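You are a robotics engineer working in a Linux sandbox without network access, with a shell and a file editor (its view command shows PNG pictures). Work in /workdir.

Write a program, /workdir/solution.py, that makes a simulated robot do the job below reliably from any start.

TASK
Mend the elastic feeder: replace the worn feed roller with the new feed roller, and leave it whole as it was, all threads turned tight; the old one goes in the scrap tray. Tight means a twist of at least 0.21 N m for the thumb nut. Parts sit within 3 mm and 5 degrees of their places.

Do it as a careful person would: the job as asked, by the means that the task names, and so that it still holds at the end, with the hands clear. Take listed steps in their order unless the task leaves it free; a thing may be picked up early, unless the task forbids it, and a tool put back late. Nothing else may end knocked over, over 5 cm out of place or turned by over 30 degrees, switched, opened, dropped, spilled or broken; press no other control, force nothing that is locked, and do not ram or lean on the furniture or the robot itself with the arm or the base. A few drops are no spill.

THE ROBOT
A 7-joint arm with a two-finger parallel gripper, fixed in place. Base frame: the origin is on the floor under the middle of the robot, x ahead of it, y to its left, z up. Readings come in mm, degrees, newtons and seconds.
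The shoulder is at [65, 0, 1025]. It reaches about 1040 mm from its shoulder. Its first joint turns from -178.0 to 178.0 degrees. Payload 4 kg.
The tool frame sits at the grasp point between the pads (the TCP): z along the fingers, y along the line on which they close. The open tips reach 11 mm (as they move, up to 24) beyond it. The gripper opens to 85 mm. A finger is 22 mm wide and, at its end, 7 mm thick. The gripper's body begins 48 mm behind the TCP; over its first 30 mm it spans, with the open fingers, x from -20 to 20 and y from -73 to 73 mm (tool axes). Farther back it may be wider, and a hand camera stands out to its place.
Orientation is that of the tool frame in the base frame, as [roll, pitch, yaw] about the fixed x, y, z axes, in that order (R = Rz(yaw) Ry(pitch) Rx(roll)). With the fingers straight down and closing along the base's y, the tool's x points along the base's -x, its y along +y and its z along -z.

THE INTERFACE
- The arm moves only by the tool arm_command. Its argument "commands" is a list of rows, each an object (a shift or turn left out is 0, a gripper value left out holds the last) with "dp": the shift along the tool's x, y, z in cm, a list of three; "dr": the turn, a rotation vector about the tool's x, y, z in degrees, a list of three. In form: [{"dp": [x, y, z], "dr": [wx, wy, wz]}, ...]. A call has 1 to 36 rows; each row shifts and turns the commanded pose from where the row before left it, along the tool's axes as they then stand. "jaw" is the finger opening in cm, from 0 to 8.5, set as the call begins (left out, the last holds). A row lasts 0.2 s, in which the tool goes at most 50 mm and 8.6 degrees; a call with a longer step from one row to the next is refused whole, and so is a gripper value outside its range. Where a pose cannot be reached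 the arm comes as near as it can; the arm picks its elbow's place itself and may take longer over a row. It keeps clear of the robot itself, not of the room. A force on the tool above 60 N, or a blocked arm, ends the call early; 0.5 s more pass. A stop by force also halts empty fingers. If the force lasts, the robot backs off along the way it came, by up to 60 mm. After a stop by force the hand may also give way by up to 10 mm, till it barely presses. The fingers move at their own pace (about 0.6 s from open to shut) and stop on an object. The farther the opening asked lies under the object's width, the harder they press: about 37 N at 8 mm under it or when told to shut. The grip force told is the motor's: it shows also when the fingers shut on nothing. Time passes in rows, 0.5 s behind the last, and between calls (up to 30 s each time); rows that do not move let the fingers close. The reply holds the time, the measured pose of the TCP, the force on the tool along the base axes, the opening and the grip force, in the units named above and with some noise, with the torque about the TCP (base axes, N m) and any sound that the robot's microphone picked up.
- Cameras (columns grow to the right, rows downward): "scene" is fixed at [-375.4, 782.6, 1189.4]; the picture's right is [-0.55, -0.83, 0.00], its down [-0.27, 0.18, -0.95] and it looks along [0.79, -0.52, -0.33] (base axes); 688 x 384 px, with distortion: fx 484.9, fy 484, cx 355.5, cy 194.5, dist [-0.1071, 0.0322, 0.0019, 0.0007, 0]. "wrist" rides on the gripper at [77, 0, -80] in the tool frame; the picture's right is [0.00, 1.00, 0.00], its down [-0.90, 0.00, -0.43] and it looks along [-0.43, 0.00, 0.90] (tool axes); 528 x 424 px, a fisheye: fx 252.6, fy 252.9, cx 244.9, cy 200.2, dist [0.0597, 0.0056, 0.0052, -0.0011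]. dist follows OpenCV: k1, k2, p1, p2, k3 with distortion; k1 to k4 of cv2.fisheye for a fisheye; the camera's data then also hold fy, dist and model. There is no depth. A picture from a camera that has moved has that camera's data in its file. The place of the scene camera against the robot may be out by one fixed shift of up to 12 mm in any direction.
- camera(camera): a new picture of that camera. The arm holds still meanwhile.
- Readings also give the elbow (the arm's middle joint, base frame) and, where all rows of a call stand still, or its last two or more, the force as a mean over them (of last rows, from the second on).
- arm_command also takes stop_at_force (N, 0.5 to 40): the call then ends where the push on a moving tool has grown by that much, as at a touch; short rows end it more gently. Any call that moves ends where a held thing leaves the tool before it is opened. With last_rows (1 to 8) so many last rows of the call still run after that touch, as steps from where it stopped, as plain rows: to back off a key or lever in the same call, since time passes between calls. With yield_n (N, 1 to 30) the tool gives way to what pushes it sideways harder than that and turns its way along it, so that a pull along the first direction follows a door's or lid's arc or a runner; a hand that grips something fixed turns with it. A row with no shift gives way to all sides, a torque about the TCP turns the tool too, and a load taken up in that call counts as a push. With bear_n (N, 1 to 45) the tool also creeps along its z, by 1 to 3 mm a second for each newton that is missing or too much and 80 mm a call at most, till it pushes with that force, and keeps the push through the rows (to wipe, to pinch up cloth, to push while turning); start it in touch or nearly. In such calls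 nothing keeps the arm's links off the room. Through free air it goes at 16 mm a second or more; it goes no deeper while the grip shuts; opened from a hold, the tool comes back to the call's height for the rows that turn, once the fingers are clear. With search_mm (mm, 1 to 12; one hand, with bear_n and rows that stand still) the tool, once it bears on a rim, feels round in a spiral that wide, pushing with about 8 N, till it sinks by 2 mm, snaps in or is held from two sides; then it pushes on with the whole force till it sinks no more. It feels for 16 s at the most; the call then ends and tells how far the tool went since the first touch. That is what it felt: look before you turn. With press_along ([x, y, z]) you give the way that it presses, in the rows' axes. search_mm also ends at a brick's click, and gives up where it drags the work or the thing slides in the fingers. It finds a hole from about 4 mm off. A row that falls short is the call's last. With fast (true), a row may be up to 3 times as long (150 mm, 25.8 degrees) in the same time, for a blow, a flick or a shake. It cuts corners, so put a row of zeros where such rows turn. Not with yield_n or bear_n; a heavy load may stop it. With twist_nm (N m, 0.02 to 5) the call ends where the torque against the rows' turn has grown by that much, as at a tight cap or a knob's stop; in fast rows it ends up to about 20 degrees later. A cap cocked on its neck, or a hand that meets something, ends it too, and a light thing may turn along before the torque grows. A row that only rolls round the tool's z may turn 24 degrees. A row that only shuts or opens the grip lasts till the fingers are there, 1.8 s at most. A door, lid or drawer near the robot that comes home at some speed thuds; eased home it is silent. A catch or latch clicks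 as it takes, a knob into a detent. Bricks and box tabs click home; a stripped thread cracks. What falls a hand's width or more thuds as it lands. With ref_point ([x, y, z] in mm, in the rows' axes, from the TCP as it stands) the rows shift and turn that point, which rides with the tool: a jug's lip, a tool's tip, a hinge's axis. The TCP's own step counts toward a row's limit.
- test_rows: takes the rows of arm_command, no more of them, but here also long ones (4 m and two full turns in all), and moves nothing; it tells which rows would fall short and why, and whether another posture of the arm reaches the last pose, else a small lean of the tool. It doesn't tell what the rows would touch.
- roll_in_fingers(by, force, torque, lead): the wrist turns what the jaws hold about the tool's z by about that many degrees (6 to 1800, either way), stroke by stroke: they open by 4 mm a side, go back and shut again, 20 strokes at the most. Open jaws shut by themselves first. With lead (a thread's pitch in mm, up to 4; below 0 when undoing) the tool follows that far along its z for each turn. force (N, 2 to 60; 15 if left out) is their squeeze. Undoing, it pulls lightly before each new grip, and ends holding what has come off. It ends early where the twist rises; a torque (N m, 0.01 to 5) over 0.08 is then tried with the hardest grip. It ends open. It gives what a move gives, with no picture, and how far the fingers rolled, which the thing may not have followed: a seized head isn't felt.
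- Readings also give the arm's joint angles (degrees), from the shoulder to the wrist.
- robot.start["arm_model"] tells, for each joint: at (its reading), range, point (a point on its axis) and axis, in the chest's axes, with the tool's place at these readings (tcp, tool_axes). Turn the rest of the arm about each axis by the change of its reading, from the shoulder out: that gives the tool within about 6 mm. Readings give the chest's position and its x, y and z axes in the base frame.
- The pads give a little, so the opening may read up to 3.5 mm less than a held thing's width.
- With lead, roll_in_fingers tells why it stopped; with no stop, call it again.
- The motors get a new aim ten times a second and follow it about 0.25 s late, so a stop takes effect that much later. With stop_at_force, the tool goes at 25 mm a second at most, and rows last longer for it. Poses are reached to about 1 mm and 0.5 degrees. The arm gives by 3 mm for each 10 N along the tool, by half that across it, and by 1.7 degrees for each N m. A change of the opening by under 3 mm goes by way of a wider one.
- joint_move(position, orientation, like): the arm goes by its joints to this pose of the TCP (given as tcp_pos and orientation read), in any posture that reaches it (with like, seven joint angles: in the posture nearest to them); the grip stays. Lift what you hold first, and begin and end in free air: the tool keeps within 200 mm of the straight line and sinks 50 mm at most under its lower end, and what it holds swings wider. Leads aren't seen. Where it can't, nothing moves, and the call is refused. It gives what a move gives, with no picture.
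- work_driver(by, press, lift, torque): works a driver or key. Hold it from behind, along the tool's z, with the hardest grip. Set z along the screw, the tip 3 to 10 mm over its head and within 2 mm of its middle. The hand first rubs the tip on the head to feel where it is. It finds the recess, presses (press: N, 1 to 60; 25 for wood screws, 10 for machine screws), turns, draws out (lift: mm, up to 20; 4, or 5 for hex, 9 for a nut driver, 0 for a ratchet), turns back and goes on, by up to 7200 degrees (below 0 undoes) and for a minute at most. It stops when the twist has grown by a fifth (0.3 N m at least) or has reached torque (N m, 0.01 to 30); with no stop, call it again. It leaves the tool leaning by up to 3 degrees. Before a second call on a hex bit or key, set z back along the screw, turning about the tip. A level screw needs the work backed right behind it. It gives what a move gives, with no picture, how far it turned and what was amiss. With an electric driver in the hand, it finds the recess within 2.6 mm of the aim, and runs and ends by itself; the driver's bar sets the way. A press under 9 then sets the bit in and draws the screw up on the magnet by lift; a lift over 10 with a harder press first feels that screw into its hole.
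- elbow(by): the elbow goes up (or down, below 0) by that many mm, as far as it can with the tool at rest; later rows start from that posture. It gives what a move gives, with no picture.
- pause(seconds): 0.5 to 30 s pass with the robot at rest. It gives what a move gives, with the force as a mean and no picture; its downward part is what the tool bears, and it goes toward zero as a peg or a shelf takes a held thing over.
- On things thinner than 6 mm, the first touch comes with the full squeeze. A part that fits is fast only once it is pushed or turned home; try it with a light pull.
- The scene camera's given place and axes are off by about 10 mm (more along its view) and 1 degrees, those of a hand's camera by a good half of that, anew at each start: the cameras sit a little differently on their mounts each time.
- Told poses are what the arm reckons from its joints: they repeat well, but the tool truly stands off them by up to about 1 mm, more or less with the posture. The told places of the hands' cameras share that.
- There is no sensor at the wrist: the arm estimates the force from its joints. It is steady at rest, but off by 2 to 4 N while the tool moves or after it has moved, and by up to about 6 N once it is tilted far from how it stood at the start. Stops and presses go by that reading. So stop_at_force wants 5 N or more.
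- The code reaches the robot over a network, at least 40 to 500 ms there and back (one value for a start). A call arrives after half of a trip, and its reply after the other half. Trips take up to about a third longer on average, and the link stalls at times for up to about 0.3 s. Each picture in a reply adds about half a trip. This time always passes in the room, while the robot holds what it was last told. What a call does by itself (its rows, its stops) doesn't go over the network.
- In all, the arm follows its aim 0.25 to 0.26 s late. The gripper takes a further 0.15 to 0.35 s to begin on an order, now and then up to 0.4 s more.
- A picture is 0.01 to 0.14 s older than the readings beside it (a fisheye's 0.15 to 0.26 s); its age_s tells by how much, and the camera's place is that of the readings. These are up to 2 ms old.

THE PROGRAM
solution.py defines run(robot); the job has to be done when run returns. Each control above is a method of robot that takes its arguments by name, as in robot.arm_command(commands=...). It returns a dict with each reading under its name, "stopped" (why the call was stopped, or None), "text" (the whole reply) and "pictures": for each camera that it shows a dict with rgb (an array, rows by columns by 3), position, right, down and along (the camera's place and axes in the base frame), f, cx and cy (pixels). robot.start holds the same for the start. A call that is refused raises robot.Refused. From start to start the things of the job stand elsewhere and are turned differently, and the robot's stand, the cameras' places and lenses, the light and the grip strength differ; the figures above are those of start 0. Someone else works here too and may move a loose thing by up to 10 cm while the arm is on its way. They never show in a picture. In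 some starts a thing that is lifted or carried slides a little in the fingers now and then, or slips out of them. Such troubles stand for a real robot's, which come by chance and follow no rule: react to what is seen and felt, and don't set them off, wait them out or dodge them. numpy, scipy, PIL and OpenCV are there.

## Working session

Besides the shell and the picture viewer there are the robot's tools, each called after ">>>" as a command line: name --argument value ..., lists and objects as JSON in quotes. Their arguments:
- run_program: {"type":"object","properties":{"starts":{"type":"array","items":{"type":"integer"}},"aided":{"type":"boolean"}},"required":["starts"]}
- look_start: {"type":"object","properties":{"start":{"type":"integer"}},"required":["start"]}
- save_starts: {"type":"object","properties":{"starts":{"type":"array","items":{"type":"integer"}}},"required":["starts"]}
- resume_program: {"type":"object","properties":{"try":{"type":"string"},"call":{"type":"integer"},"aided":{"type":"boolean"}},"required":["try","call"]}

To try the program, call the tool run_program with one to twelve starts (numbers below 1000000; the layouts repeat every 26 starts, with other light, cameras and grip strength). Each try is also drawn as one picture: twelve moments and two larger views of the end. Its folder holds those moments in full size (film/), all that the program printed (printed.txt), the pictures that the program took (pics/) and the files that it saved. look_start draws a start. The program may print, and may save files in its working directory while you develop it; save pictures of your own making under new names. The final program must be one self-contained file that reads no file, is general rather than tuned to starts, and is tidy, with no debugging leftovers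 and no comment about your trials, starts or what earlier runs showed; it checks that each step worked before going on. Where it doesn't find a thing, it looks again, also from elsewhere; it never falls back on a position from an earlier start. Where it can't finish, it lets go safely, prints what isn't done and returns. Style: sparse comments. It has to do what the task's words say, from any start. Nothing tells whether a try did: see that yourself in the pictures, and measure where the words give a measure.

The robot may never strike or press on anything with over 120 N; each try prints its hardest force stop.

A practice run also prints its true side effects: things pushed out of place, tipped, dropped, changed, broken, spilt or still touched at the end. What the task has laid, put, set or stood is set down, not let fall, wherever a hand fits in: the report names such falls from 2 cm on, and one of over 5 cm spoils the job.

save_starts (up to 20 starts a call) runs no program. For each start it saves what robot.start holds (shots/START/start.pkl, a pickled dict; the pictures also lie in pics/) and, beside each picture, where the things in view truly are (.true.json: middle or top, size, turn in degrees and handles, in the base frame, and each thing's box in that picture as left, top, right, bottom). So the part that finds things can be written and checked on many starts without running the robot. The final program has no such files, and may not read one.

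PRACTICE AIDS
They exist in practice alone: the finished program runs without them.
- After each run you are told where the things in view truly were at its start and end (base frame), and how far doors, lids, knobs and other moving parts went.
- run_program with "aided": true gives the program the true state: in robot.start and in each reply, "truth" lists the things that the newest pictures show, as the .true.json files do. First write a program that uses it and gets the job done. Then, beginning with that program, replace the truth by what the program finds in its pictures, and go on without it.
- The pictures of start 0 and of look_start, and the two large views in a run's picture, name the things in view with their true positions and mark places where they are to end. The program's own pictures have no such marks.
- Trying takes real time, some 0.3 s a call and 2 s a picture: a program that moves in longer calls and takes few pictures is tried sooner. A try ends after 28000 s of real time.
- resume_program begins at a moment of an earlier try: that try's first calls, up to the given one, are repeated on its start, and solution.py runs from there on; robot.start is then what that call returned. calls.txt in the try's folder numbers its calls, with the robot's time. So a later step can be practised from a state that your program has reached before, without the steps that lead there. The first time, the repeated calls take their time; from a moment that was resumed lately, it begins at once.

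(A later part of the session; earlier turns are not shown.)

>>> run_program --starts '[266,293,320,347,374,401,428,455]'

```text
start 266: the program ran to its end; ended at 1004 s after 372 calls; force stops 0; side effects: none; picture: runs/069_start266/film.png
truly, at the start (base frame, mm): elastic feeder base middle [635.0, -39.0, 754.0], turned -145.0 degrees; feed roller middle [532.0, -220.0, 719.0], turned -154.0 degrees; pinch roller middle [618.0, -51.0, 735.0], turned -145.0 degrees; bearing plate middle [635.0, -39.0, 758.0], turned -145.0 degrees; top plate middle [635.0, -39.0, 781.0], turned -145.0 degrees; hand wheel middle [652.0, -27.0, 794.0], turned -145.0 degrees; thumb nut middle [699.0, 6.0, 792.0], turned -145.0 degrees; thumb nut middle [571.0, -83.0, 792.0], turned -145.0 degrees; worn feed roller middle [652.0, -27.0, 735.0], turned -145.0 degrees; scrap top [292.0, -251.0, 708.0], turned -95.0 degrees; scrap tray middle [292.0, -251.0, 720.0], turned -95.0 degrees
truly, at the end (base frame, mm): elastic feeder base middle [635.0, -39.0, 754.0], turned -145.0 degrees; feed roller middle [652.0, -27.0, 735.0], turned -79.0 degrees; pinch roller middle [618.0, -51.0, 735.0], turned -145.0 degrees; bearing plate middle [635.0, -39.0, 758.0], turned -145.0 degrees; top plate middle [635.0, -39.0, 781.0], turned -145.0 degrees; hand wheel middle [652.0, -28.0, 794.0], turned -146.0 degrees; thumb nut middle [699.0, 5.0, 792.0], turned -102.0 degrees; thumb nut middle [571.0, -84.0, 792.0], turned -111.0 degrees; worn feed roller middle [290.0, -252.0, 723.0], turned 140.0 degrees; scrap top [292.0, -251.0, 708.0], turned -95.0 degrees; iron plug middle [785.0, 191.0, 725.0], turned 45.0 degrees; poly mailer middle [833.0, -225.0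, 734.0], its own corners [[775.0, -459.0, 733.0], [1070.0, -190.0, 735.0], [891.0, 9.0, 733.0], [596.0, -260.0, 733.0]], 100% lying open; banded mailer bundle middle [834.0, -226.0, 718.0], turned 41.0 degrees
thumb nut: it slipped from the fingers; trying again
The feeder is mended.

start 293: the program ran to its end; ended at 968 s after 361 calls; force stops 0; side effects: none; picture: runs/069_start293/film.png
truly, at the start (base frame, mm): elastic feeder base middle [412.0, -456.0, 754.0], turned 178.0 degrees; feed roller middle [255.0, -602.0, 719.0], turned -91.0 degrees; pinch roller middle [391.0, -456.0, 735.0], turned 178.0 degrees; bearing plate middle [412.0, -456.0, 758.0], turned 178.0 degrees; gear middle [432.0, -457.0, 768.0], turned 178.0 degrees; gear middle [391.0, -456.0, 768.0], turned -175.0 degrees; top plate middle [412.0, -456.0, 781.0], turned 178.0 degrees; hand wheel middle [432.0, -457.0, 794.0], turned 178.0 degrees; thumb nut middle [490.0, -460.0, 792.0], turned 178.0 degrees; thumb nut middle [334.0, -453.0, 792.0], turned 178.0 degrees; worn feed roller middle [432.0, -457.0, 735.0], turned 178.0 degrees; scrap top [40.0, -560.0, 708.0], turned 180.0 degrees
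truly, at the end (base frame, mm): elastic feeder base middle [412.0, -456.0, 754.0], turned 178.0 degrees; feed roller middle [432.0, -457.0, 735.0], turned -16.0 degrees; pinch roller middle [391.0, -456.0, 735.0], turned 178.0 degrees; bearing plate middle [412.0, -457.0, 758.0], turned 178.0 degrees; gear middle [432.0, -458.0, 768.0], turned 178.0 degrees; gear middle [391.0, -456.0, 768.0], turned -175.0 degrees; top plate middle [412.0, -457.0, 781.0], turned 178.0 degrees; hand wheel middle [432.0, -457.0, 794.0], turned 177.0 degrees; thumb nut middle [490.0, -460.0, 792.0], turned -106.0 degrees; thumb nut middle [334.0, -453.0, 792.0], turned -135.0 degrees; worn feed roller middle [41.0, -561.0, 723.0], turned 88.0 degrees; scrap top [40.0, -560.0, 708.0], turned 180.0 degrees; iron plug middle [740.0, -520.0, 725.0], turned 0.0 degrees
bearing plate: it slipped from the fingers; trying again
The feeder is mended.

start 320: the program ran to its end; ended at 116 s after 40 calls; force stops 0; side effects: none; picture: runs/069_start320/film.png
truly, at the start (base frame, mm): elastic feeder base middle [491.0, -149.0, 754.0], turned -157.0 degrees; feed roller middle [313.0, -113.0, 719.0], turned -152.0 degrees; pinch roller middle [473.0, -157.0, 735.0], turned -157.0 degrees; bearing plate middle [491.0, -149.0, 758.0], turned -157.0 degrees; top plate middle [491.0, -149.0, 781.0], turned -157.0 degrees; hand wheel middle [510.0, -141.0, 794.0], turned -157.0 degrees; thumb nut middle [563.0, -118.0, 792.0], turned -157.0 degrees; thumb nut middle [420.0, -180.0, 792.0], turned -157.0 degrees; worn feed roller middle [510.0, -141.0, 735.0], turned -157.0 degrees; scrap top [318.0, -332.0, 708.0], turned -135.0 degrees
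truly, at the end (base frame, mm): elastic feeder base middle [491.0, -149.0, 754.0], turned -157.0 degrees; feed roller middle [313.0, -113.0, 719.0], turned -152.0 degrees; pinch roller middle [473.0, -157.0, 735.0], turned -157.0 degrees; bearing plate middle [491.0, -149.0, 758.0], turned -157.0 degrees; gear middle [510.0, -141.0, 768.0], turned -157.0 degrees; gear middle [473.0, -157.0, 768.0], turned -149.0 degrees; top plate middle [491.0, -149.0, 781.0], turned -157.0 degrees; hand wheel middle [510.0, -141.0, 794.0], turned -157.0 degrees; thumb nut middle [563.0, -118.0, 792.0], turned -157.0 degrees; thumb nut middle [420.0, -180.0, 792.0], turned -157.0 degrees; worn feed roller middle [510.0, -141.0, 735.0], turned -157.0 degrees; scrap top [318.0, -332.0, 708.0], turned -135.0 degrees
Stopped: the new feed roller is not to be found. Not done: find the feeder, the new roller and the tray; take off the hand wheel; take off the thumb nut; take off the thumb nut; take off the top plate; take off the gear; take off the gear; take off the bearing plate; put the worn roller in the tray; fit the new feed roller; fit the bearing plate; fit the gear; fit the gear; fit the top plate; fit the thumb nut; fit the thumb nut; fit the hand wheel; put the feeder back in its place

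start 347: the program ran to its end; ended at 1037 s after 350 calls; force stops 0; side effects: none; picture: runs/069_start347/film.png
truly, at the start (base frame, mm): elastic feeder base middle [555.0, -111.0, 754.0], turned 180.0 degrees; feed roller middle [341.0, -192.0, 719.0], turned -137.0 degrees; pinch roller middle [534.0, -111.0, 735.0], turned 180.0 degrees; bearing plate middle [555.0, -111.0, 758.0], turned 180.0 degrees; gear middle [575.0, -112.0, 768.0], turned 180.0 degrees; gear middle [534.0, -111.0, 768.0], turned -173.0 degrees; top plate middle [555.0, -111.0, 781.0], turned 180.0 degrees; hand wheel middle [575.0, -112.0, 794.0], turned 180.0 degrees; thumb nut middle [633.0, -112.0, 792.0], turned 180.0 degrees; thumb nut middle [477.0, -111.0, 792.0], turned 180.0 degrees; worn feed roller middle [575.0, -112.0, 735.0], turned 180.0 degrees; scrap top [318.0, -332.0, 708.0], turned -135.0 degrees; scrap tray middle [318.0, -332.0, 720.0], turned -135.0 degrees; leaflet middle [115.0, -578.0, 837.0], turned -132.0 degrees
truly, at the end (base frame, mm): elastic feeder base middle [554.0, -111.0, 754.0], turned 179.0 degrees; feed roller middle [575.0, -111.0, 735.0], turned -93.0 degrees; pinch roller middle [534.0, -111.0, 735.0], turned 179.0 degrees; bearing plate middle [555.0, -111.0, 758.0], turned 179.0 degrees; gear middle [575.0, -111.0, 768.0], turned 179.0 degrees; gear middle [534.0, -110.0, 768.0], turned -174.0 degrees; top plate middle [555.0, -111.0, 781.0], turned 179.0 degrees; hand wheel middle [575.0, -111.0, 794.0], turned 179.0 degrees; thumb nut middle [632.0, -112.0, 792.0], turned -137.0 degrees; thumb nut middle [476.0, -110.0, 792.0], turned -160.0 degrees; worn feed roller middle [317.0, -333.0, 723.0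], turned 135.0 degrees; poly mailer middle [833.0, -225.0, 734.0], its own corners [[775.0, -459.0, 733.0], [1070.0, -190.0, 735.0], [891.0, 9.0, 733.0], [596.0, -260.0, 733.0]], 100% lying open; banded mailer bundle middle [834.0, -226.0, 718.0], turned 41.0 degrees; scrap tray middle [318.0, -332.0, 720.0], turned -135.0 degrees; iron plug middle [785.0, 191.0, 725.0], turned 45.0 degrees
The feeder is mended.

start 374: the program ran to its end; ended at 1059 s after 389 calls; force stops 0; side effects: none; picture: runs/069_start374/film.png
truly, at the start (base frame, mm): elastic feeder base middle [382.0, 513.0, 754.0], turned -109.0 degrees; feed roller middle [506.0, 424.0, 719.0], turned -10.0 degrees; pinch roller middle [375.0, 493.0, 735.0], turned -109.0 degrees; bearing plate middle [382.0, 513.0, 758.0], turned -109.0 degrees; gear middle [388.0, 532.0, 768.0], turned -109.0 degrees; gear middle [375.0, 493.0, 768.0], turned -101.0 degrees; top plate middle [382.0, 513.0, 781.0], turned -109.0 degrees; hand wheel middle [388.0, 532.0, 794.0], turned -109.0 degrees; thumb nut middle [407.0, 586.0, 792.0], turned -109.0 degrees; thumb nut middle [357.0, 439.0, 792.0], turned -109.0 degrees; worn feed roller middle [388.0, 532.0, 735.0], turned -109.0 degrees; scrap top [359.0, 253.0, 708.0], turned 120.0 degrees; scrap tray middle [359.0, 253.0, 720.0], turned 120.0 degrees
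truly, at the end (base frame, mm): elastic feeder base middle [382.0, 512.0, 754.0], turned -108.0 degrees; feed roller middle [388.0, 531.0, 735.0], turned 59.0 degrees; pinch roller middle [376.0, 493.0, 735.0], turned -108.0 degrees; bearing plate middle [382.0, 512.0, 758.0], turned -108.0 degrees; gear middle [388.0, 531.0, 768.0], turned -108.0 degrees; gear middle [376.0, 493.0, 768.0], turned -86.0 degrees; top plate middle [382.0, 513.0, 781.0], turned -108.0 degrees; hand wheel middle [388.0, 532.0, 794.0], turned -119.0 degrees; thumb nut middle [406.0, 586.0, 792.0], turned -61.0 degrees; thumb nut middle [358.0, 438.0, 792.0], turned -77.0 degrees; worn feed roller middle [360.0, 255.0, 723.0], turned -93.0 degrees; scrap top [359.0, 253.0, 708.0], turned 120.0 degrees; scrap tray middle [359.0, 253.0, 720.0], turned 120.0 degrees; iron plug middle [420.0, 890.0, 725.0], turned 90.0 degrees; poly mailer middle [748.0, 630.0, 734.0], its own corners [[872.0, 424.0, 733.0], [890.0, 823.0, 735.0], [623.0, 837.0, 733.0], [605.0, 437.0, 733.0]], 100% lying open; banded mailer bundle middle [750.0, 630.0, 718.0], turned 86.0 degrees
new feed roller: it slipped from the fingers; trying again
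The feeder is mended.

start 401: the program ran to its end; ended at 1059 s after 384 calls; force stops 0; side effects: none; picture: runs/069_start401/film.png
truly, at the start (base frame, mm): elastic feeder base middle [667.0, 13.0, 754.0], turned -151.0 degrees; feed roller middle [489.0, -70.0, 719.0], turned -42.0 degrees; bearing plate middle [667.0, 13.0, 758.0], turned -151.0 degrees; top plate middle [667.0, 13.0, 781.0], turned -151.0 degrees; hand wheel middle [685.0, 23.0, 794.0], turned -151.0 degrees; thumb nut middle [735.0, 51.0, 792.0], turned -151.0 degrees; thumb nut middle [599.0, -25.0, 792.0], turned -151.0 degrees; worn feed roller middle [685.0, 23.0, 735.0], turned -151.0 degrees; scrap top [539.0, -192.0, 708.0], turned 152.0 degrees; scrap tray middle [539.0, -192.0, 720.0], turned 152.0 degrees; leaflet middle [174.0, -497.0, 837.0], turned -138.0 degrees
truly, at the end (base frame, mm): elastic feeder base middle [667.0, 13.0, 754.0], turned -151.0 degrees; feed roller middle [685.0, 23.0, 735.0], turned 18.0 degrees; bearing plate middle [666.0, 13.0, 758.0], turned -151.0 degrees; top plate middle [667.0, 13.0, 781.0], turned -151.0 degrees; hand wheel middle [685.0, 23.0, 794.0], turned -150.0 degrees; thumb nut middle [735.0, 51.0, 792.0], turned -88.0 degrees; thumb nut middle [599.0, -25.0, 792.0], turned -124.0 degrees; worn feed roller middle [541.0, -193.0, 723.0], turned 164.0 degrees; scrap top [539.0, -192.0, 708.0], turned 152.0 degrees; iron plug middle [856.0, 191.0, 725.0], turned 45.0 degrees; scrap tray middle [539.0, -192.0, 720.0], turned 152.0 degrees; poly mailer middle [904.0, -225.0, 734.0], its own corners [[845.0, -459.0, 733.0], [1141.0, -190.0, 735.0], [962.0, 9.0, 733.0], [666.0, -260.0, 733.0]], 100%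 lying open; banded mailer bundle middle [905.0, -226.0, 718.0], turned 41.0 degrees
top plate: it has been moved; trying again
The feeder is mended.

start 428: the program ran to its end; ended at 993 s after 355 calls; force stops 0; side effects: none; picture: runs/069_start428/film.png
truly, at the start (base frame, mm): elastic feeder base middle [697.0, 229.0, 754.0], turned -84.0 degrees; feed roller middle [720.0, 23.0, 719.0], turned -40.0 degrees; pinch roller middle [700.0, 208.0, 735.0], turned -84.0 degrees; bearing plate middle [697.0, 229.0, 758.0], turned -84.0 degrees; gear middle [695.0, 249.0, 768.0], turned -84.0 degrees; gear middle [700.0, 208.0, 768.0], turned -76.0 degrees; top plate middle [697.0, 229.0, 781.0], turned -84.0 degrees; hand wheel middle [695.0, 249.0, 794.0], turned -84.0 degrees; thumb nut middle [689.0, 306.0, 792.0], turned -84.0 degrees; thumb nut middle [706.0, 151.0, 792.0], turned -84.0 degrees; worn feed roller middle [695.0, 249.0, 735.0], turned -84.0 degrees; scrap top [710.0, -160.0, 708.0], turned -90.0 degrees; iron plug middle [670.0, 540.0, 725.0], turned 90.0 degrees
truly, at the end (base frame, mm): elastic feeder base middle [697.0, 229.0, 754.0], turned -84.0 degrees; feed roller middle [695.0, 249.0, 735.0], turned 35.0 degrees; pinch roller middle [700.0, 208.0, 735.0], turned -84.0 degrees; bearing plate middle [698.0, 229.0, 758.0], turned -84.0 degrees; top plate middle [697.0, 229.0, 781.0], turned -84.0 degrees; hand wheel middle [695.0, 249.0, 794.0], turned -84.0 degrees; thumb nut middle [689.0, 306.0, 792.0], turned 20.0 degrees; thumb nut middle [706.0, 151.0, 792.0], turned 22.0 degrees; worn feed roller middle [713.0, -160.0, 723.0], turned 171.0 degrees; scrap top [710.0, -160.0, 708.0], turned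 -90.0 degrees; iron plug middle [670.0, 540.0, 725.0], turned 90.0 degrees; poly mailer middle [998.0, 280.0, 734.0], its own corners [[1122.0, 74.0, 733.0], [1141.0, 473.0, 735.0], [873.0, 487.0, 733.0], [855.0, 88.0, 733.0]], 100% lying open; banded mailer bundle middle [1000.0, 280.0, 718.0], turned 86.0 degrees
The feeder is mended.

start 455: the program ran to its end; ended at 1444 s after 645 calls; force stops 0; side effects: none; picture: runs/069_start455/film.png
truly, at the start (base frame, mm): elastic feeder base middle [384.0, 357.0, 754.0], turned -19.0 degrees; feed roller middle [611.0, 189.0, 719.0], turned 165.0 degrees; pinch roller middle [404.0, 351.0, 735.0], turned -19.0 degrees; bearing plate middle [384.0, 357.0, 758.0], turned -19.0 degrees; gear middle [365.0, 364.0, 768.0], turned -19.0 degrees; gear middle [404.0, 351.0, 768.0], turned -11.0 degrees; top plate middle [384.0, 357.0, 781.0], turned -19.0 degrees; hand wheel middle [365.0, 364.0, 794.0], turned -19.0 degrees; thumb nut middle [310.0, 382.0, 792.0], turned -19.0 degrees; thumb nut middle [458.0, 332.0, 792.0], turned -19.0 degrees; worn feed roller middle [365.0, 364.0, 735.0], turned -19.0 degrees; iron plug middle [233.0, 502.0, 725.0], turned 135.0 degrees; poly mailer middle [649.0, 550.0, 734.0], its own corners [[883.0, 492.0, 733.0], [614.0, 787.0, 735.0], [415.0, 608.0, 733.0], [685.0, 313.0, 733.0]], 100% lying open
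truly, at the end (base frame, mm): elastic feeder base middle [385.0, 357.0, 754.0], turned -18.0 degrees; feed roller middle [366.0, 363.0, 735.0], turned 117.0 degrees; pinch roller middle [405.0, 350.0, 735.0], turned -18.0 degrees; bearing plate middle [385.0, 356.0, 758.0], turned 162.0 degrees; gear middle [366.0, 363.0, 768.0], turned -18.0 degrees; gear middle [405.0, 350.0, 768.0], turned -12.0 degrees; top plate middle [474.0, 177.0, 716.0], turned -18.0 degrees; hand wheel middle [399.0, 460.0, 713.0], turned 86.0 degrees; thumb nut middle [379.0, 227.0, 712.0], turned -120.0 degrees; thumb nut middle [349.0, 518.0, 711.0], turned -15.0 degrees; worn feed roller middle [675.0, 73.0, 723.0], turned 11.0 degrees; scrap top [677.0, 74.0, 708.0], turned 22.0 degrees; scrap tray middle [677.0, 74.0, 720.0], turned 22.0 degrees
bearing plate: it slipped from the fingers; trying again
bearing plate: it slipped from the fingers; trying again
bearing plate: it does not go on; trying again
top plate: it slipped from the fingers; trying again
top plate: it slipped from the fingers; trying again
Stopped: the top plate cannot be brought to its place. Not done: fit the top plate; fit the thumb nut; fit the thumb nut; fit the hand wheel; put the feeder back in its place
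```

View /workdir/runs/069_start320/film.png

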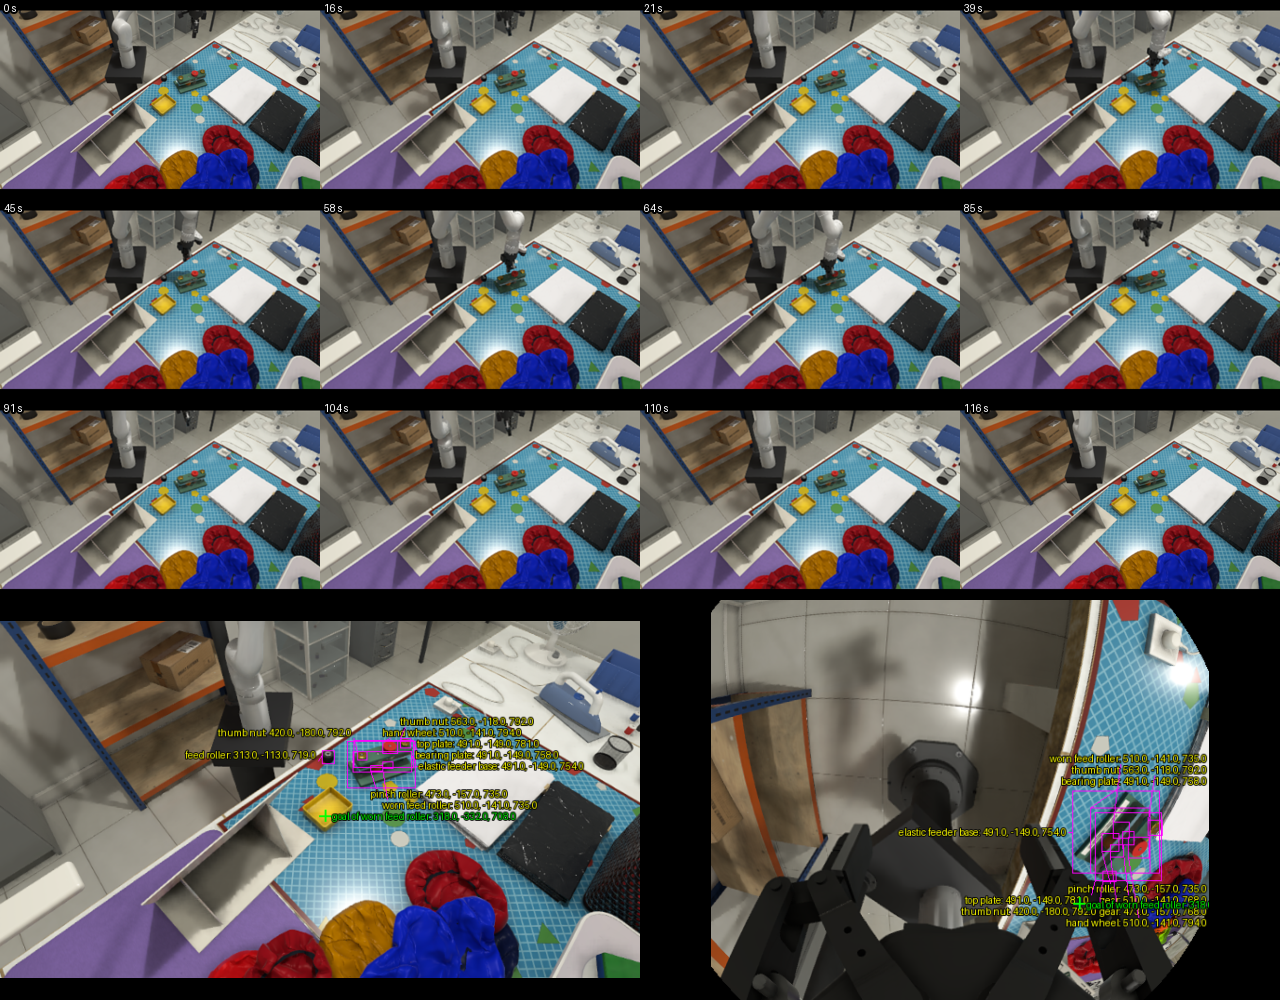

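View /workdir/runs/069_start455/film.png

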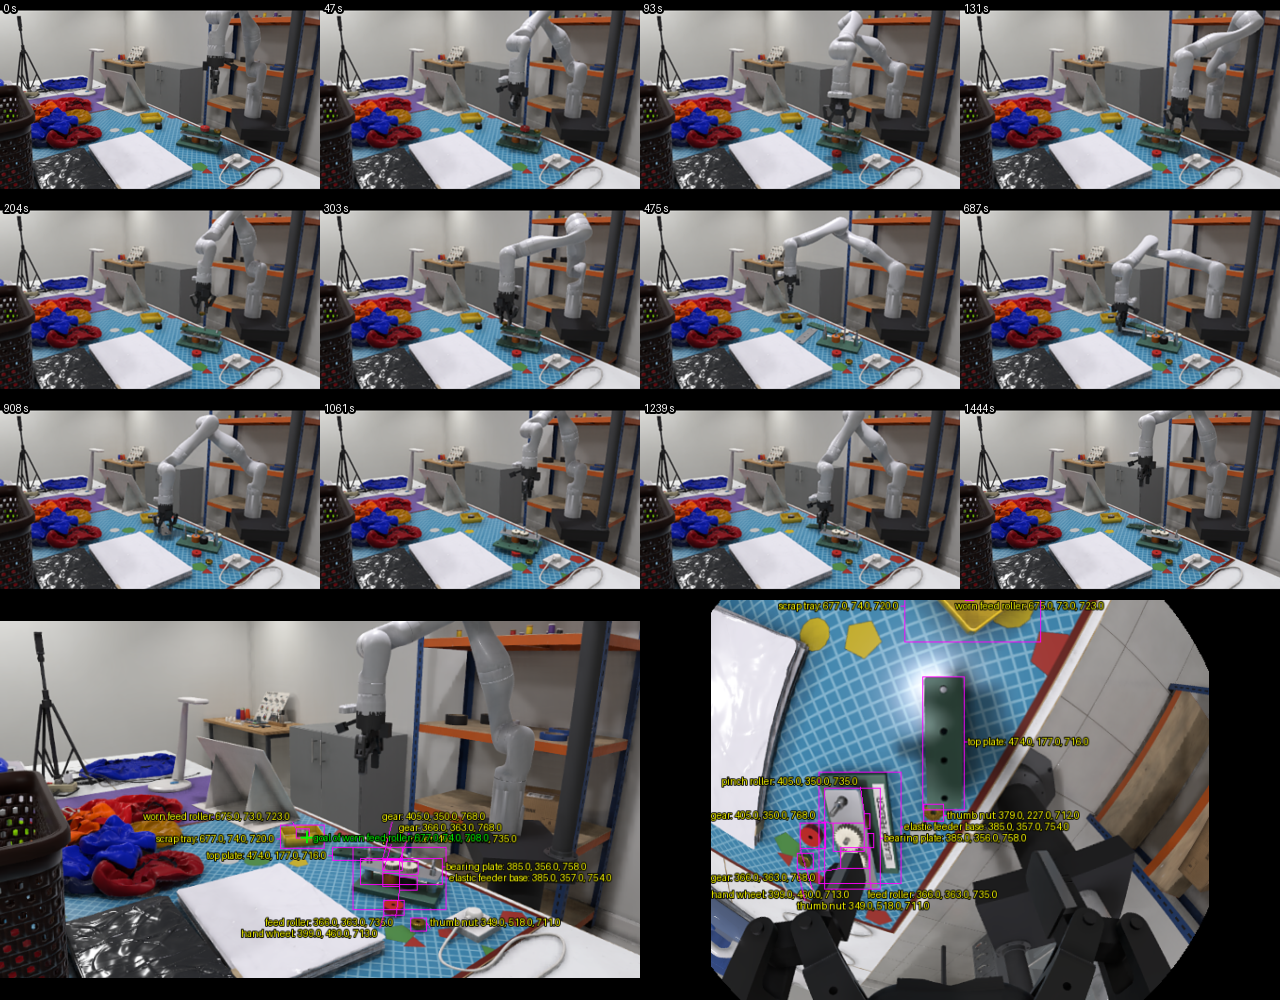

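```bash
cd /workdir; cat src/b_vision.py; ls runs/069_start320/pics | tr '\n' ' '
```

```text
# ---------------------------------------------------------------- vision

# How far a pose may be off along x, y and z, and about them.
FLAT, TIPPED = (4, 4, 0.4, 0.3, 0.3, 4), (6, 6, 6, 12, 12, 4)
ON_SHAFT, IN_FINGERS = (0.7, 0.7, 3, 1, 1, 0.4), (6, 0.4, 6, 0.2, 5, 1)
MAT_LIGHT = 170.0


def tints(rgb):
    rgb = rgb + 6.0
    return np.log(rgb[..., 0] / rgb[..., 1]), np.log(rgb[..., 2] / rgb[..., 1]), rgb.max(-1)


def balanced(rgb, on_hand):
    """The picture without colour cast or gloom, judged by the black hand or the grey room, then by the blue mat."""
    small = cv2.GaussianBlur(rgb, (0, 0), 1.5)[::3, ::3]
    red, blue, light = tints(small[-30:, 30:-30] if on_hand else small)
    grey = light <= np.percentile(light, 50 if on_hand else 100)
    gain = np.exp([-np.median(red[grey]), 0, -np.median(blue[grey])])
    red, blue, light = tints(small * gain)
    mat = (red < -0.12) & (blue - red > 0.25) & (light > 40)
    if mat.mean() > 0.04:
        gain /= np.exp(np.clip([np.median(red[mat]) + 0.46, 0, np.median(blue[mat]) - 0.15], -0.15, 0.15))
        gain *= np.clip(MAT_LIGHT / np.percentile(light[mat], 70), 1, 1.8)
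    return np.minimum(rgb * gain, 255 * gain.min()).astype(np.float32)


class View:
    """A picture, with the camera's pose and the hand that stands in it."""

    def __init__(self, picture, camera, tool=None, opening=85.0):
        self.picture, self.camera, self.tool, self.opening = picture, camera, tool, opening
        self.rgb = balanced(cv2.GaussianBlur(picture['rgb'].astype(np.float32), (0, 0), 0.7), tool is not None)

    def project(self, points, camera=None):
        pic, k = self.picture, self.picture['dist']
        q = apply(inv(self.camera if camera is None else camera), points)
        if pic.get('model') == 'fisheye':
            r = np.hypot(q[..., 0], q[..., 1]) + 1e-9
            t = np.arctan2(r, q[..., 2])
            scale = t * np.polyval([k[3], k[2], k[1], k[0], 1], t * t) / r
            x, y, inside = q[..., 0] * scale, q[..., 1] * scale, t < 1.12
        else:
            depth = np.maximum(q[..., 2], 1e-3)
            a, b = q[..., 0] / depth, q[..., 1] / depth
            r2 = np.minimum(a * a + b * b, 2)
            scale = np.polyval([k[4], k[1], k[0], 1], r2)
            x = a * scale + 2 * k[2] * a * b + k[3] * (r2 + 2 * a * a)
            y = b * scale + 2 * k[3] * a * b + k[2] * (r2 + 2 * b * b)
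            inside = r2 < 1.2
        uv = np.stack([pic['f'] * x + pic['cx'], pic.get('fy', pic['f']) * y + pic['cy']], -1)
        uv[~inside] = -1000
        return uv

    def sees(self, points, bodies=()):
        """Which points are in the picture and not behind the hand or the (pose, solids) given."""
        flat = points.reshape(-1, 3)
        uv = self.project(flat)
        seen = ((uv > 3) & (uv < np.array(self.rgb.shape[1::-1]) - 4)).all(1)
        if self.tool is not None:
            bodies = [*bodies, (self.tool, hand_solids(self.opening))]
        for m, solids in bodies:
            back = inv(m)
            seen[seen] = ~hidden(apply(back, flat[seen]), apply(back, self.camera[:3, 3]), solids)
        return seen.reshape(points.shape[:-1])

    def faces(self, plane):
        eye = apply(inv(plane), self.camera[:3, 3])
        return eye[2] > 0.3 * norm(eye)

    def edges_of(self, kind, place, bodies=()):
        """The kind's edges that show at this place, in its own frame, with the number of each one's group."""
        edges = [*kind.top, *([] if kind.foot is None else [kind.foot])]
        use = [np.ones(len(e), bool) for e in edges]
        if kind.foot is not None:
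            ray = apply(inv(place), self.camera[:3, 3]) - kind.foot[:, 0]
            facing = (np.cross(kind.foot[:, 1], UP) * ray).sum(1)
            wall = (kind.top[0][0, 0, 2] - kind.foot[0, 0, 2]) * self.picture['f'] * facing / (ray * ray).sum(1)
            use[0], use[-1] = (wall < 0.5) | (wall > 3.5), wall >= 0.5
        group = np.concatenate([np.full(len(e), i) for i, e in enumerate(edges)])
        edges = np.concatenate(edges)
        use = np.concatenate(use) & self.sees(apply(place, edges[:, 0]), bodies)
        return edges[use], group[use]

    def outline_of(self, kind, place, bodies=()):
        """The edges of the kind's silhouette at this place, in its own frame."""
        uv = self.project(apply(place, kind.corners)).astype(np.float32)
        loop = kind.corners[cv2.convexHull(uv, returnPoints=False)[:, 0]]
        edges = [(a + t * (b - a), (b - a) / norm(b - a)) for a, b in zip(loop, np.roll(loop, -1, 0)) if norm(b - a) > 0.1
                 for t in np.arange(1.4, norm(b - a), 2.8) / norm(b - a)]
        edges = np.reshape(edges, (-1, 2, 3))
        return edges[self.sees(apply(place, edges[:, 0]), bodies)]

    def sample(self, uv):
        return cv2.remap(self.rgb, uv.astype(np.float32), None, cv2.INTER_LINEAR)

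    def edge_shifts(self, uv, normal, reach):
        """For each point the step along its normal to the best edge near by, and its strength."""
        steps = np.arange(-reach - 1, reach + 1.1, 0.5)
        line = uv[:, None] + steps[:, None] * normal[:, None]
        along = normal[:, None, ::-1] * (1, -1)
        profile = sum(self.sample(line + t * along) for t in (-0.8, 0, 0.8)) / 3
        slope = norm(profile[:, 2:] - profile[:, :-2], axis=2)
        left, mid, right = slope[:, :-2], slope[:, 1:-1], slope[:, 2:]
        strength = mid / (profile[:, 2:-2].mean(2) + 30)
        strength = strength / np.hypot(strength, 0.15) * ((mid >= left) & (mid > right))
        best = np.argmax(strength * np.exp(-0.5 * (steps[2:-2] / reach) ** 2), 1)
        at = np.arange(len(uv)), best
        peak = 0.25 * (left[at] - right[at]) / np.minimum(left[at] - 2 * mid[at] + right[at], -1e-6)
        return steps[2:-2][best] + np.clip(peak, -0.25, 0.25), strength[at]


def colour_mask(rgb, colour):
    red, blue, light = tints(rgb)
    return {'mat': lambda: (red < -0.2) & (blue > 0.05) & (blue < 0.45) & (light > 40),
            'green': lambda: (red < -0.06) & (blue < 0.05) & (blue > -0.4),
            'red': lambda: (red > 0.6) | ((red > 0.3) & (blue > -0.15)),
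            'brass': lambda: (blue < -0.45) & (red > 0) & (red < 0.6),
            'yellow': lambda: (blue < -0.6) & (red > 0) & (red < 0.4),
            'pale': lambda: (red > -0.15) & (red < 0.3) & (blue > -0.4) & (blue < 0.2) & (light > 45),
            'brown': lambda: (red > -0.1) & (red < 0.45) & (blue > -0.5) & (red - blue > 0.11) & (light < 210),
            'black': lambda: (np.abs(red) < 0.3) & (np.abs(blue) < 0.3) & (light < 85)}[colour]()


def fit_edges(shots, model, spread, reaches, start=None):
    """Fits model edges to pictures.

    shots: (view, edges in the body's frame); model(x): a (camera, body) pair of poses for each
    shot; spread: how far each parameter may be from zero. Gives x and how well each edge was found.
    """
    spread = np.asarray(spread, float)
    x = np.zeros(len(spread)) if start is None else start

    def pixels(x, step=0.0):
        return [view.project(apply(body, edges[:, 0] + step * edges[:, 1]), camera)
                for (view, edges), (camera, body) in zip(shots, model(x))]

    for reach in reaches:
        found = []
        for (view, _), uv, ahead in zip(shots, pixels(x), pixels(x, 0.2)):
            normal = (ahead - uv)[:, ::-1] * (1, -1)
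            normal /= norm(normal, axis=1, keepdims=True) + 1e-9
            found.append((normal, *view.edge_shifts(uv, normal, reach)))
        normal, shift, strength = map(np.concatenate, zip(*found))
        uv = np.concatenate(pixels(x))
        slopes = np.stack([((np.concatenate(pixels(x + d)) - uv) * normal).sum(1) / 0.01
                           for d in 0.01 * np.eye(len(x))], 1).clip(-50, 50)
        step = np.zeros(len(x))
        for scale in np.geomspace(reach, max(0.6, reach / 4), 5):
            weight = 0.5 * strength ** 2 / (1 + ((shift - slopes @ step) / scale) ** 2) ** 2
            step = np.linalg.solve(slopes.T @ (weight[:, None] * slopes) + np.diag(spread ** -2),
                                   slopes.T @ (weight * shift) - x / spread ** 2)
        x = x + step
    return x, strength * np.exp(-0.5 * (shift - slopes @ step) ** 2)


def ground_grid(centre, span, step):
    g = np.arange(-span, span + step / 2, step)
    return np.dstack([*np.meshgrid(centre[0] + g, centre[1] + g, indexing='ij'), np.zeros((len(g), len(g)))])


def correlate(image, kernel):
    return cv2.filter2D(image.astype(np.float32), -1, kernel.astype(np.float32), borderType=cv2.BORDER_CONSTANT)


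def on_face(kind, x, y):
    if kind.round:
        r = np.hypot(x, y)
        return (r < kind.width / 2 - 2) & (r > (12 if kind.height > 25 else 6))
    inside = (np.abs(x) < kind.length / 2 - 2) & (np.abs(y) < kind.width / 2 - 2)
    return inside & (y > -33) if kind is BASE else inside


def face_maps(view, kind, grid, bodies):
    """The picture laid on a level grid: the grain of its edges (two maps) and the kind's colour."""
    flat = view.sample(view.project(grid))
    seen = cv2.resize(view.sees(grid[::3, ::3], bodies).astype(np.uint8), grid.shape[:2])
    seen = cv2.erode(seen, np.ones((3, 3)))
    dx, dy = (g / (flat.mean(2, keepdims=True) + 30) for g in np.gradient(flat, axis=(0, 1)))
    gain = seen / ((dx * dx + dy * dy).sum(2) + 0.06 ** 2)
    return (gain * (dx * dx - dy * dy).sum(2), gain * (2 * dx * dy).sum(2),
            colour_mask(flat, kind.colour) * seen + 0.5 * (1 - seen))


def face_score(maps, kind, place, half, step):
    grain = np.zeros((2, 2 * half + 1, 2 * half + 1))
    for edges in kind.top:
        tangent = edges[:, 1] @ place[:3, :3].T
        twice = 2 * np.arctan2(tangent[:, 1], tangent[:, 0])
        cell = tuple(np.round(apply(place, edges[:, 0])[:, :2] / step).astype(int).T + half)
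        for kernel, part in zip(grain, (np.cos(twice), np.sin(twice))):
            np.add.at(kernel, cell, -part / len(edges) / len(kind.top))
    local = apply(inv(place), ground_grid((0, 0), half * step, step))
    face = on_face(kind, local[..., 0], local[..., 1])
    edge = sum(correlate(m, cv2.GaussianBlur(k, (0, 0), 0.6)) for m, k in zip(maps, grain))
    return edge * correlate(maps[2], face / face.sum())


def peaks(score, grid, apart, count):
    for _ in range(count):
        if score.max() > 0.08:
            cell = np.unravel_index(score.argmax(), score.shape)
            score = score * (norm(grid - grid[cell], axis=2) >= apart)
            yield cell


def matches(view, items, plane, span, turns, bodies=(), count=3):
    """Poses on the plane, within span of its origin, where the top faces of the (kind, seat) items match the picture."""
    size = max(abs(seat[0, 3]) + np.hypot(kind.length, 0 if kind.round else kind.width) / 2 for kind, seat in items)
    step = float(np.clip(norm((view.camera - plane)[:3, 3]) / 230, 0.6, 1.6)) * (1 if size < 30 else 1.5)
    half = int(size / step) + 5
    grid = ground_grid((0, 0), span + half * step, step)
    maps = [face_maps(view, kind, apply(plane, grid + UP * (seat[2, 3] + kind.height)), bodies) for kind, seat in items]
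    best, best_turn = np.zeros(grid.shape[:2]), np.zeros(grid.shape[:2])
    for turn in turns:
        score = np.mean([face_score(m, kind, upright((0, 0, 0), turn) @ seat, half, step)
                         for m, (kind, seat) in zip(maps, items)], 0)
        best_turn[score > best] = turn
        best = np.maximum(best, score)
    best[norm(grid, axis=2) > span] = 0
    return [plane @ upright(grid[cell], best_turn[cell]) for cell in peaks(best, grid, 6, count)]


def colour_share(view, kind, place, bodies=()):
    face = ground_grid((0, 0), kind.length / 2, kind.width / 16).reshape(-1, 3) + UP * kind.top[0][0, 0, 2]
    face = apply(place, face[on_face(kind, face[:, 0], face[:, 1])])
    face = face[view.sees(face, bodies)]
    return colour_mask(view.sample(view.project(face)[None]), kind.colour).mean() if len(face) > 9 else 0.0


def settle(views, kind, expected, spread, first, bodies):
    top = pose(UP * kind.height)

    def placed(x):
        return expected @ top @ pose(x[:3], x[3:]) @ inv(top)

    place = first
    offset = inv(expected @ top) @ place @ top
    x = np.r_[offset[:3, 3], turn_of(offset)]
    for reaches in ((5, 4), (3, 2), (2, 1.5, 1.5))[len(views) == 1:]:
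        shown = [(view, *view.edges_of(kind, place, bodies)) for view in views if view.faces(place @ top)]
        shots = [(view, edges) for view, edges, _ in shown if len(edges) >= 16]
        if len(shots) < min(len(views), 2):
            return place, 0.0
        x, found = fit_edges(shots, lambda x: [(view.camera, placed(x)) for view, _ in shots], spread, reaches, x)
        place = placed(x)
    group = np.concatenate([group for _, _, group in shown if len(group) >= 16])
    shares = [found[group == i].sum() / max((group == i).sum(), 0.4 * len(e) * len(shots)) for i, e in enumerate(kind.top)]
    return place, np.prod(shares) ** (1 / len(shares)) * np.mean([colour_share(view, kind, place, bodies) for view, _ in shots])


def refine(views, kind, expected, spread, first=None, bodies=()):
    """The pose near the expected one that fits best, starting at first, and how well it fits (0 to 1)."""
    first = expected if first is None else first
    spread = [*spread[:5], 0.01 if kind.round else spread[5]]

    def at_phase(angle):
        turn = pose(turn=UP * angle)
        return settle(views, kind, expected @ turn, spread, first @ turn, bodies)

    if kind is not GEAR:
        return at_phase(0)
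    wave = sum(at_phase(k * kind.pitch / 3)[1] * np.exp(2j * np.pi * k / 3) for k in range(3))
    return at_phase(np.angle(wave) / (2 * np.pi) * kind.pitch)


def sightings(view, kind, expected, span, swing=90, bodies=(), count=3):
    """Things of this kind that lie near the expected pose and in its plane, as (pose, quality)."""
    turns = [-5, 0, 5] if kind is GEAR else [0] if kind.round else np.arange(-swing, swing + 1, 3)
    firsts = matches(view, [(kind, np.eye(4))], expected, span, turns, bodies, count)
    return [refine([view], kind, first, FLAT, bodies=bodies) for first in firsts]


def patches(views, kind, centre, span, bodies, count):
    """Points, level with centre, at which the views agree on a patch of the kind's colour and size."""
    step, scores = 3.0, []
    grid = ground_grid(centre, span, step) + UP * centre[2]
    for view in views:
        colour = colour_mask(view.sample(view.project(grid)), kind.colour)
        colour[colour] = view.sees(grid[colour], bodies)
        near, round_it = (ndimage.gaussian_filter(colour * 1.0, size * kind.width / step) for size in (0.15, 0.6))
        scores.append(near - round_it)
    return [grid[cell] for cell in peaks(np.sort(scores, 0)[-3:].mean(0), grid, kind.width / 2, count)]


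def fit_outline(views, kind, place, bodies, rounds):
    """The pose near the one given, tipped any way, whose silhouette fits the views best, and how well (0 to 1)."""
    middle = pose(UP * kind.height / 2)
    spread = [4, 4, 4, 10, 10, 0.01 if kind.round else 10]

    def placed(x):
        return place @ middle @ pose(x[:3], x[3:]) @ inv(middle)

    for reaches in rounds:
        shots = [(view, edges) for view in views for edges in [view.outline_of(kind, place, bodies)] if len(edges) > 12]
        if len(shots) < 2:
            return place, 0.0
        x, found = fit_edges(shots, lambda x: [(view.camera, placed(x)) for view, _ in shots], spread, reaches)
        place = placed(x)
    inner = [view.project(apply(place, edges[:, 0] * 0.7 + middle[:3, 3] * 0.3)) for view, edges in shots]
    colour = np.concatenate([colour_mask(view.sample(uv[None]), kind.colour)[0] for (view, _), uv in zip(shots, inner)])
    shares = [share.mean() for share in np.split(found, np.cumsum([len(edges) for _, edges in shots])[:-1])]
    return place, np.mean([*shares, min(shares), min(shares)]) * np.sqrt(colour.mean())


def tumbled(views, kind, middle, bodies):
    """A round thing that lies any way up about this middle, as (pose, quality)."""
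    tips = [(0, 0), *((45, yaw) for yaw in range(0, 360, 60)), *((90, yaw) for yaw in range(0, 180, 30))]
    firsts = [upright(middle, yaw) @ pose(turn=(0, tilt, 0)) @ pose(-UP * (kind.height + kind.hub) / 2) for tilt, yaw in tips]
    rough = sorted((fit_outline(views, kind, first, bodies, [(6, 4), (4, 3)]) for first in firsts), key=lambda s: -s[1])
    return best_of(fit_outline(views, kind, place, bodies, [(3, 2), (2, 2), (2, 1.5)]) for place, _ in rough[:3])


def ranked(found, least):
    """The distinct poses among the (pose, quality) found that are good enough, the best first."""
    while best_of(found)[1] > least:
        place = best_of(found)[0]
        found = [entry for entry in found if gap(entry[0][:3, 3], place[:3, 3]) > 20]
        yield place


def best_of(found):
    return max(found, key=lambda entry: entry[1], default=(None, 0.0))
000_scene.json 000_scene.png 000_wrist.json 000_wrist.png 005_wrist.json 005_wrist.png 009_wrist.json 009_wrist.png 013_wrist.json 013_wrist.png 017_wrist.json 017_wrist.png 020_wrist.json 020_wrist.png 022_wrist.json 022_wrist.png 025_wrist.json 025_wrist.png 028_wrist.json 028_wrist.png 030_wrist.json 030_wrist.png 040_wrist.json 040_wrist.png 044_wrist.json 044_wrist.png 048_wrist.json 048_wrist.png 053_wrist.json 053_wrist.png 
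```

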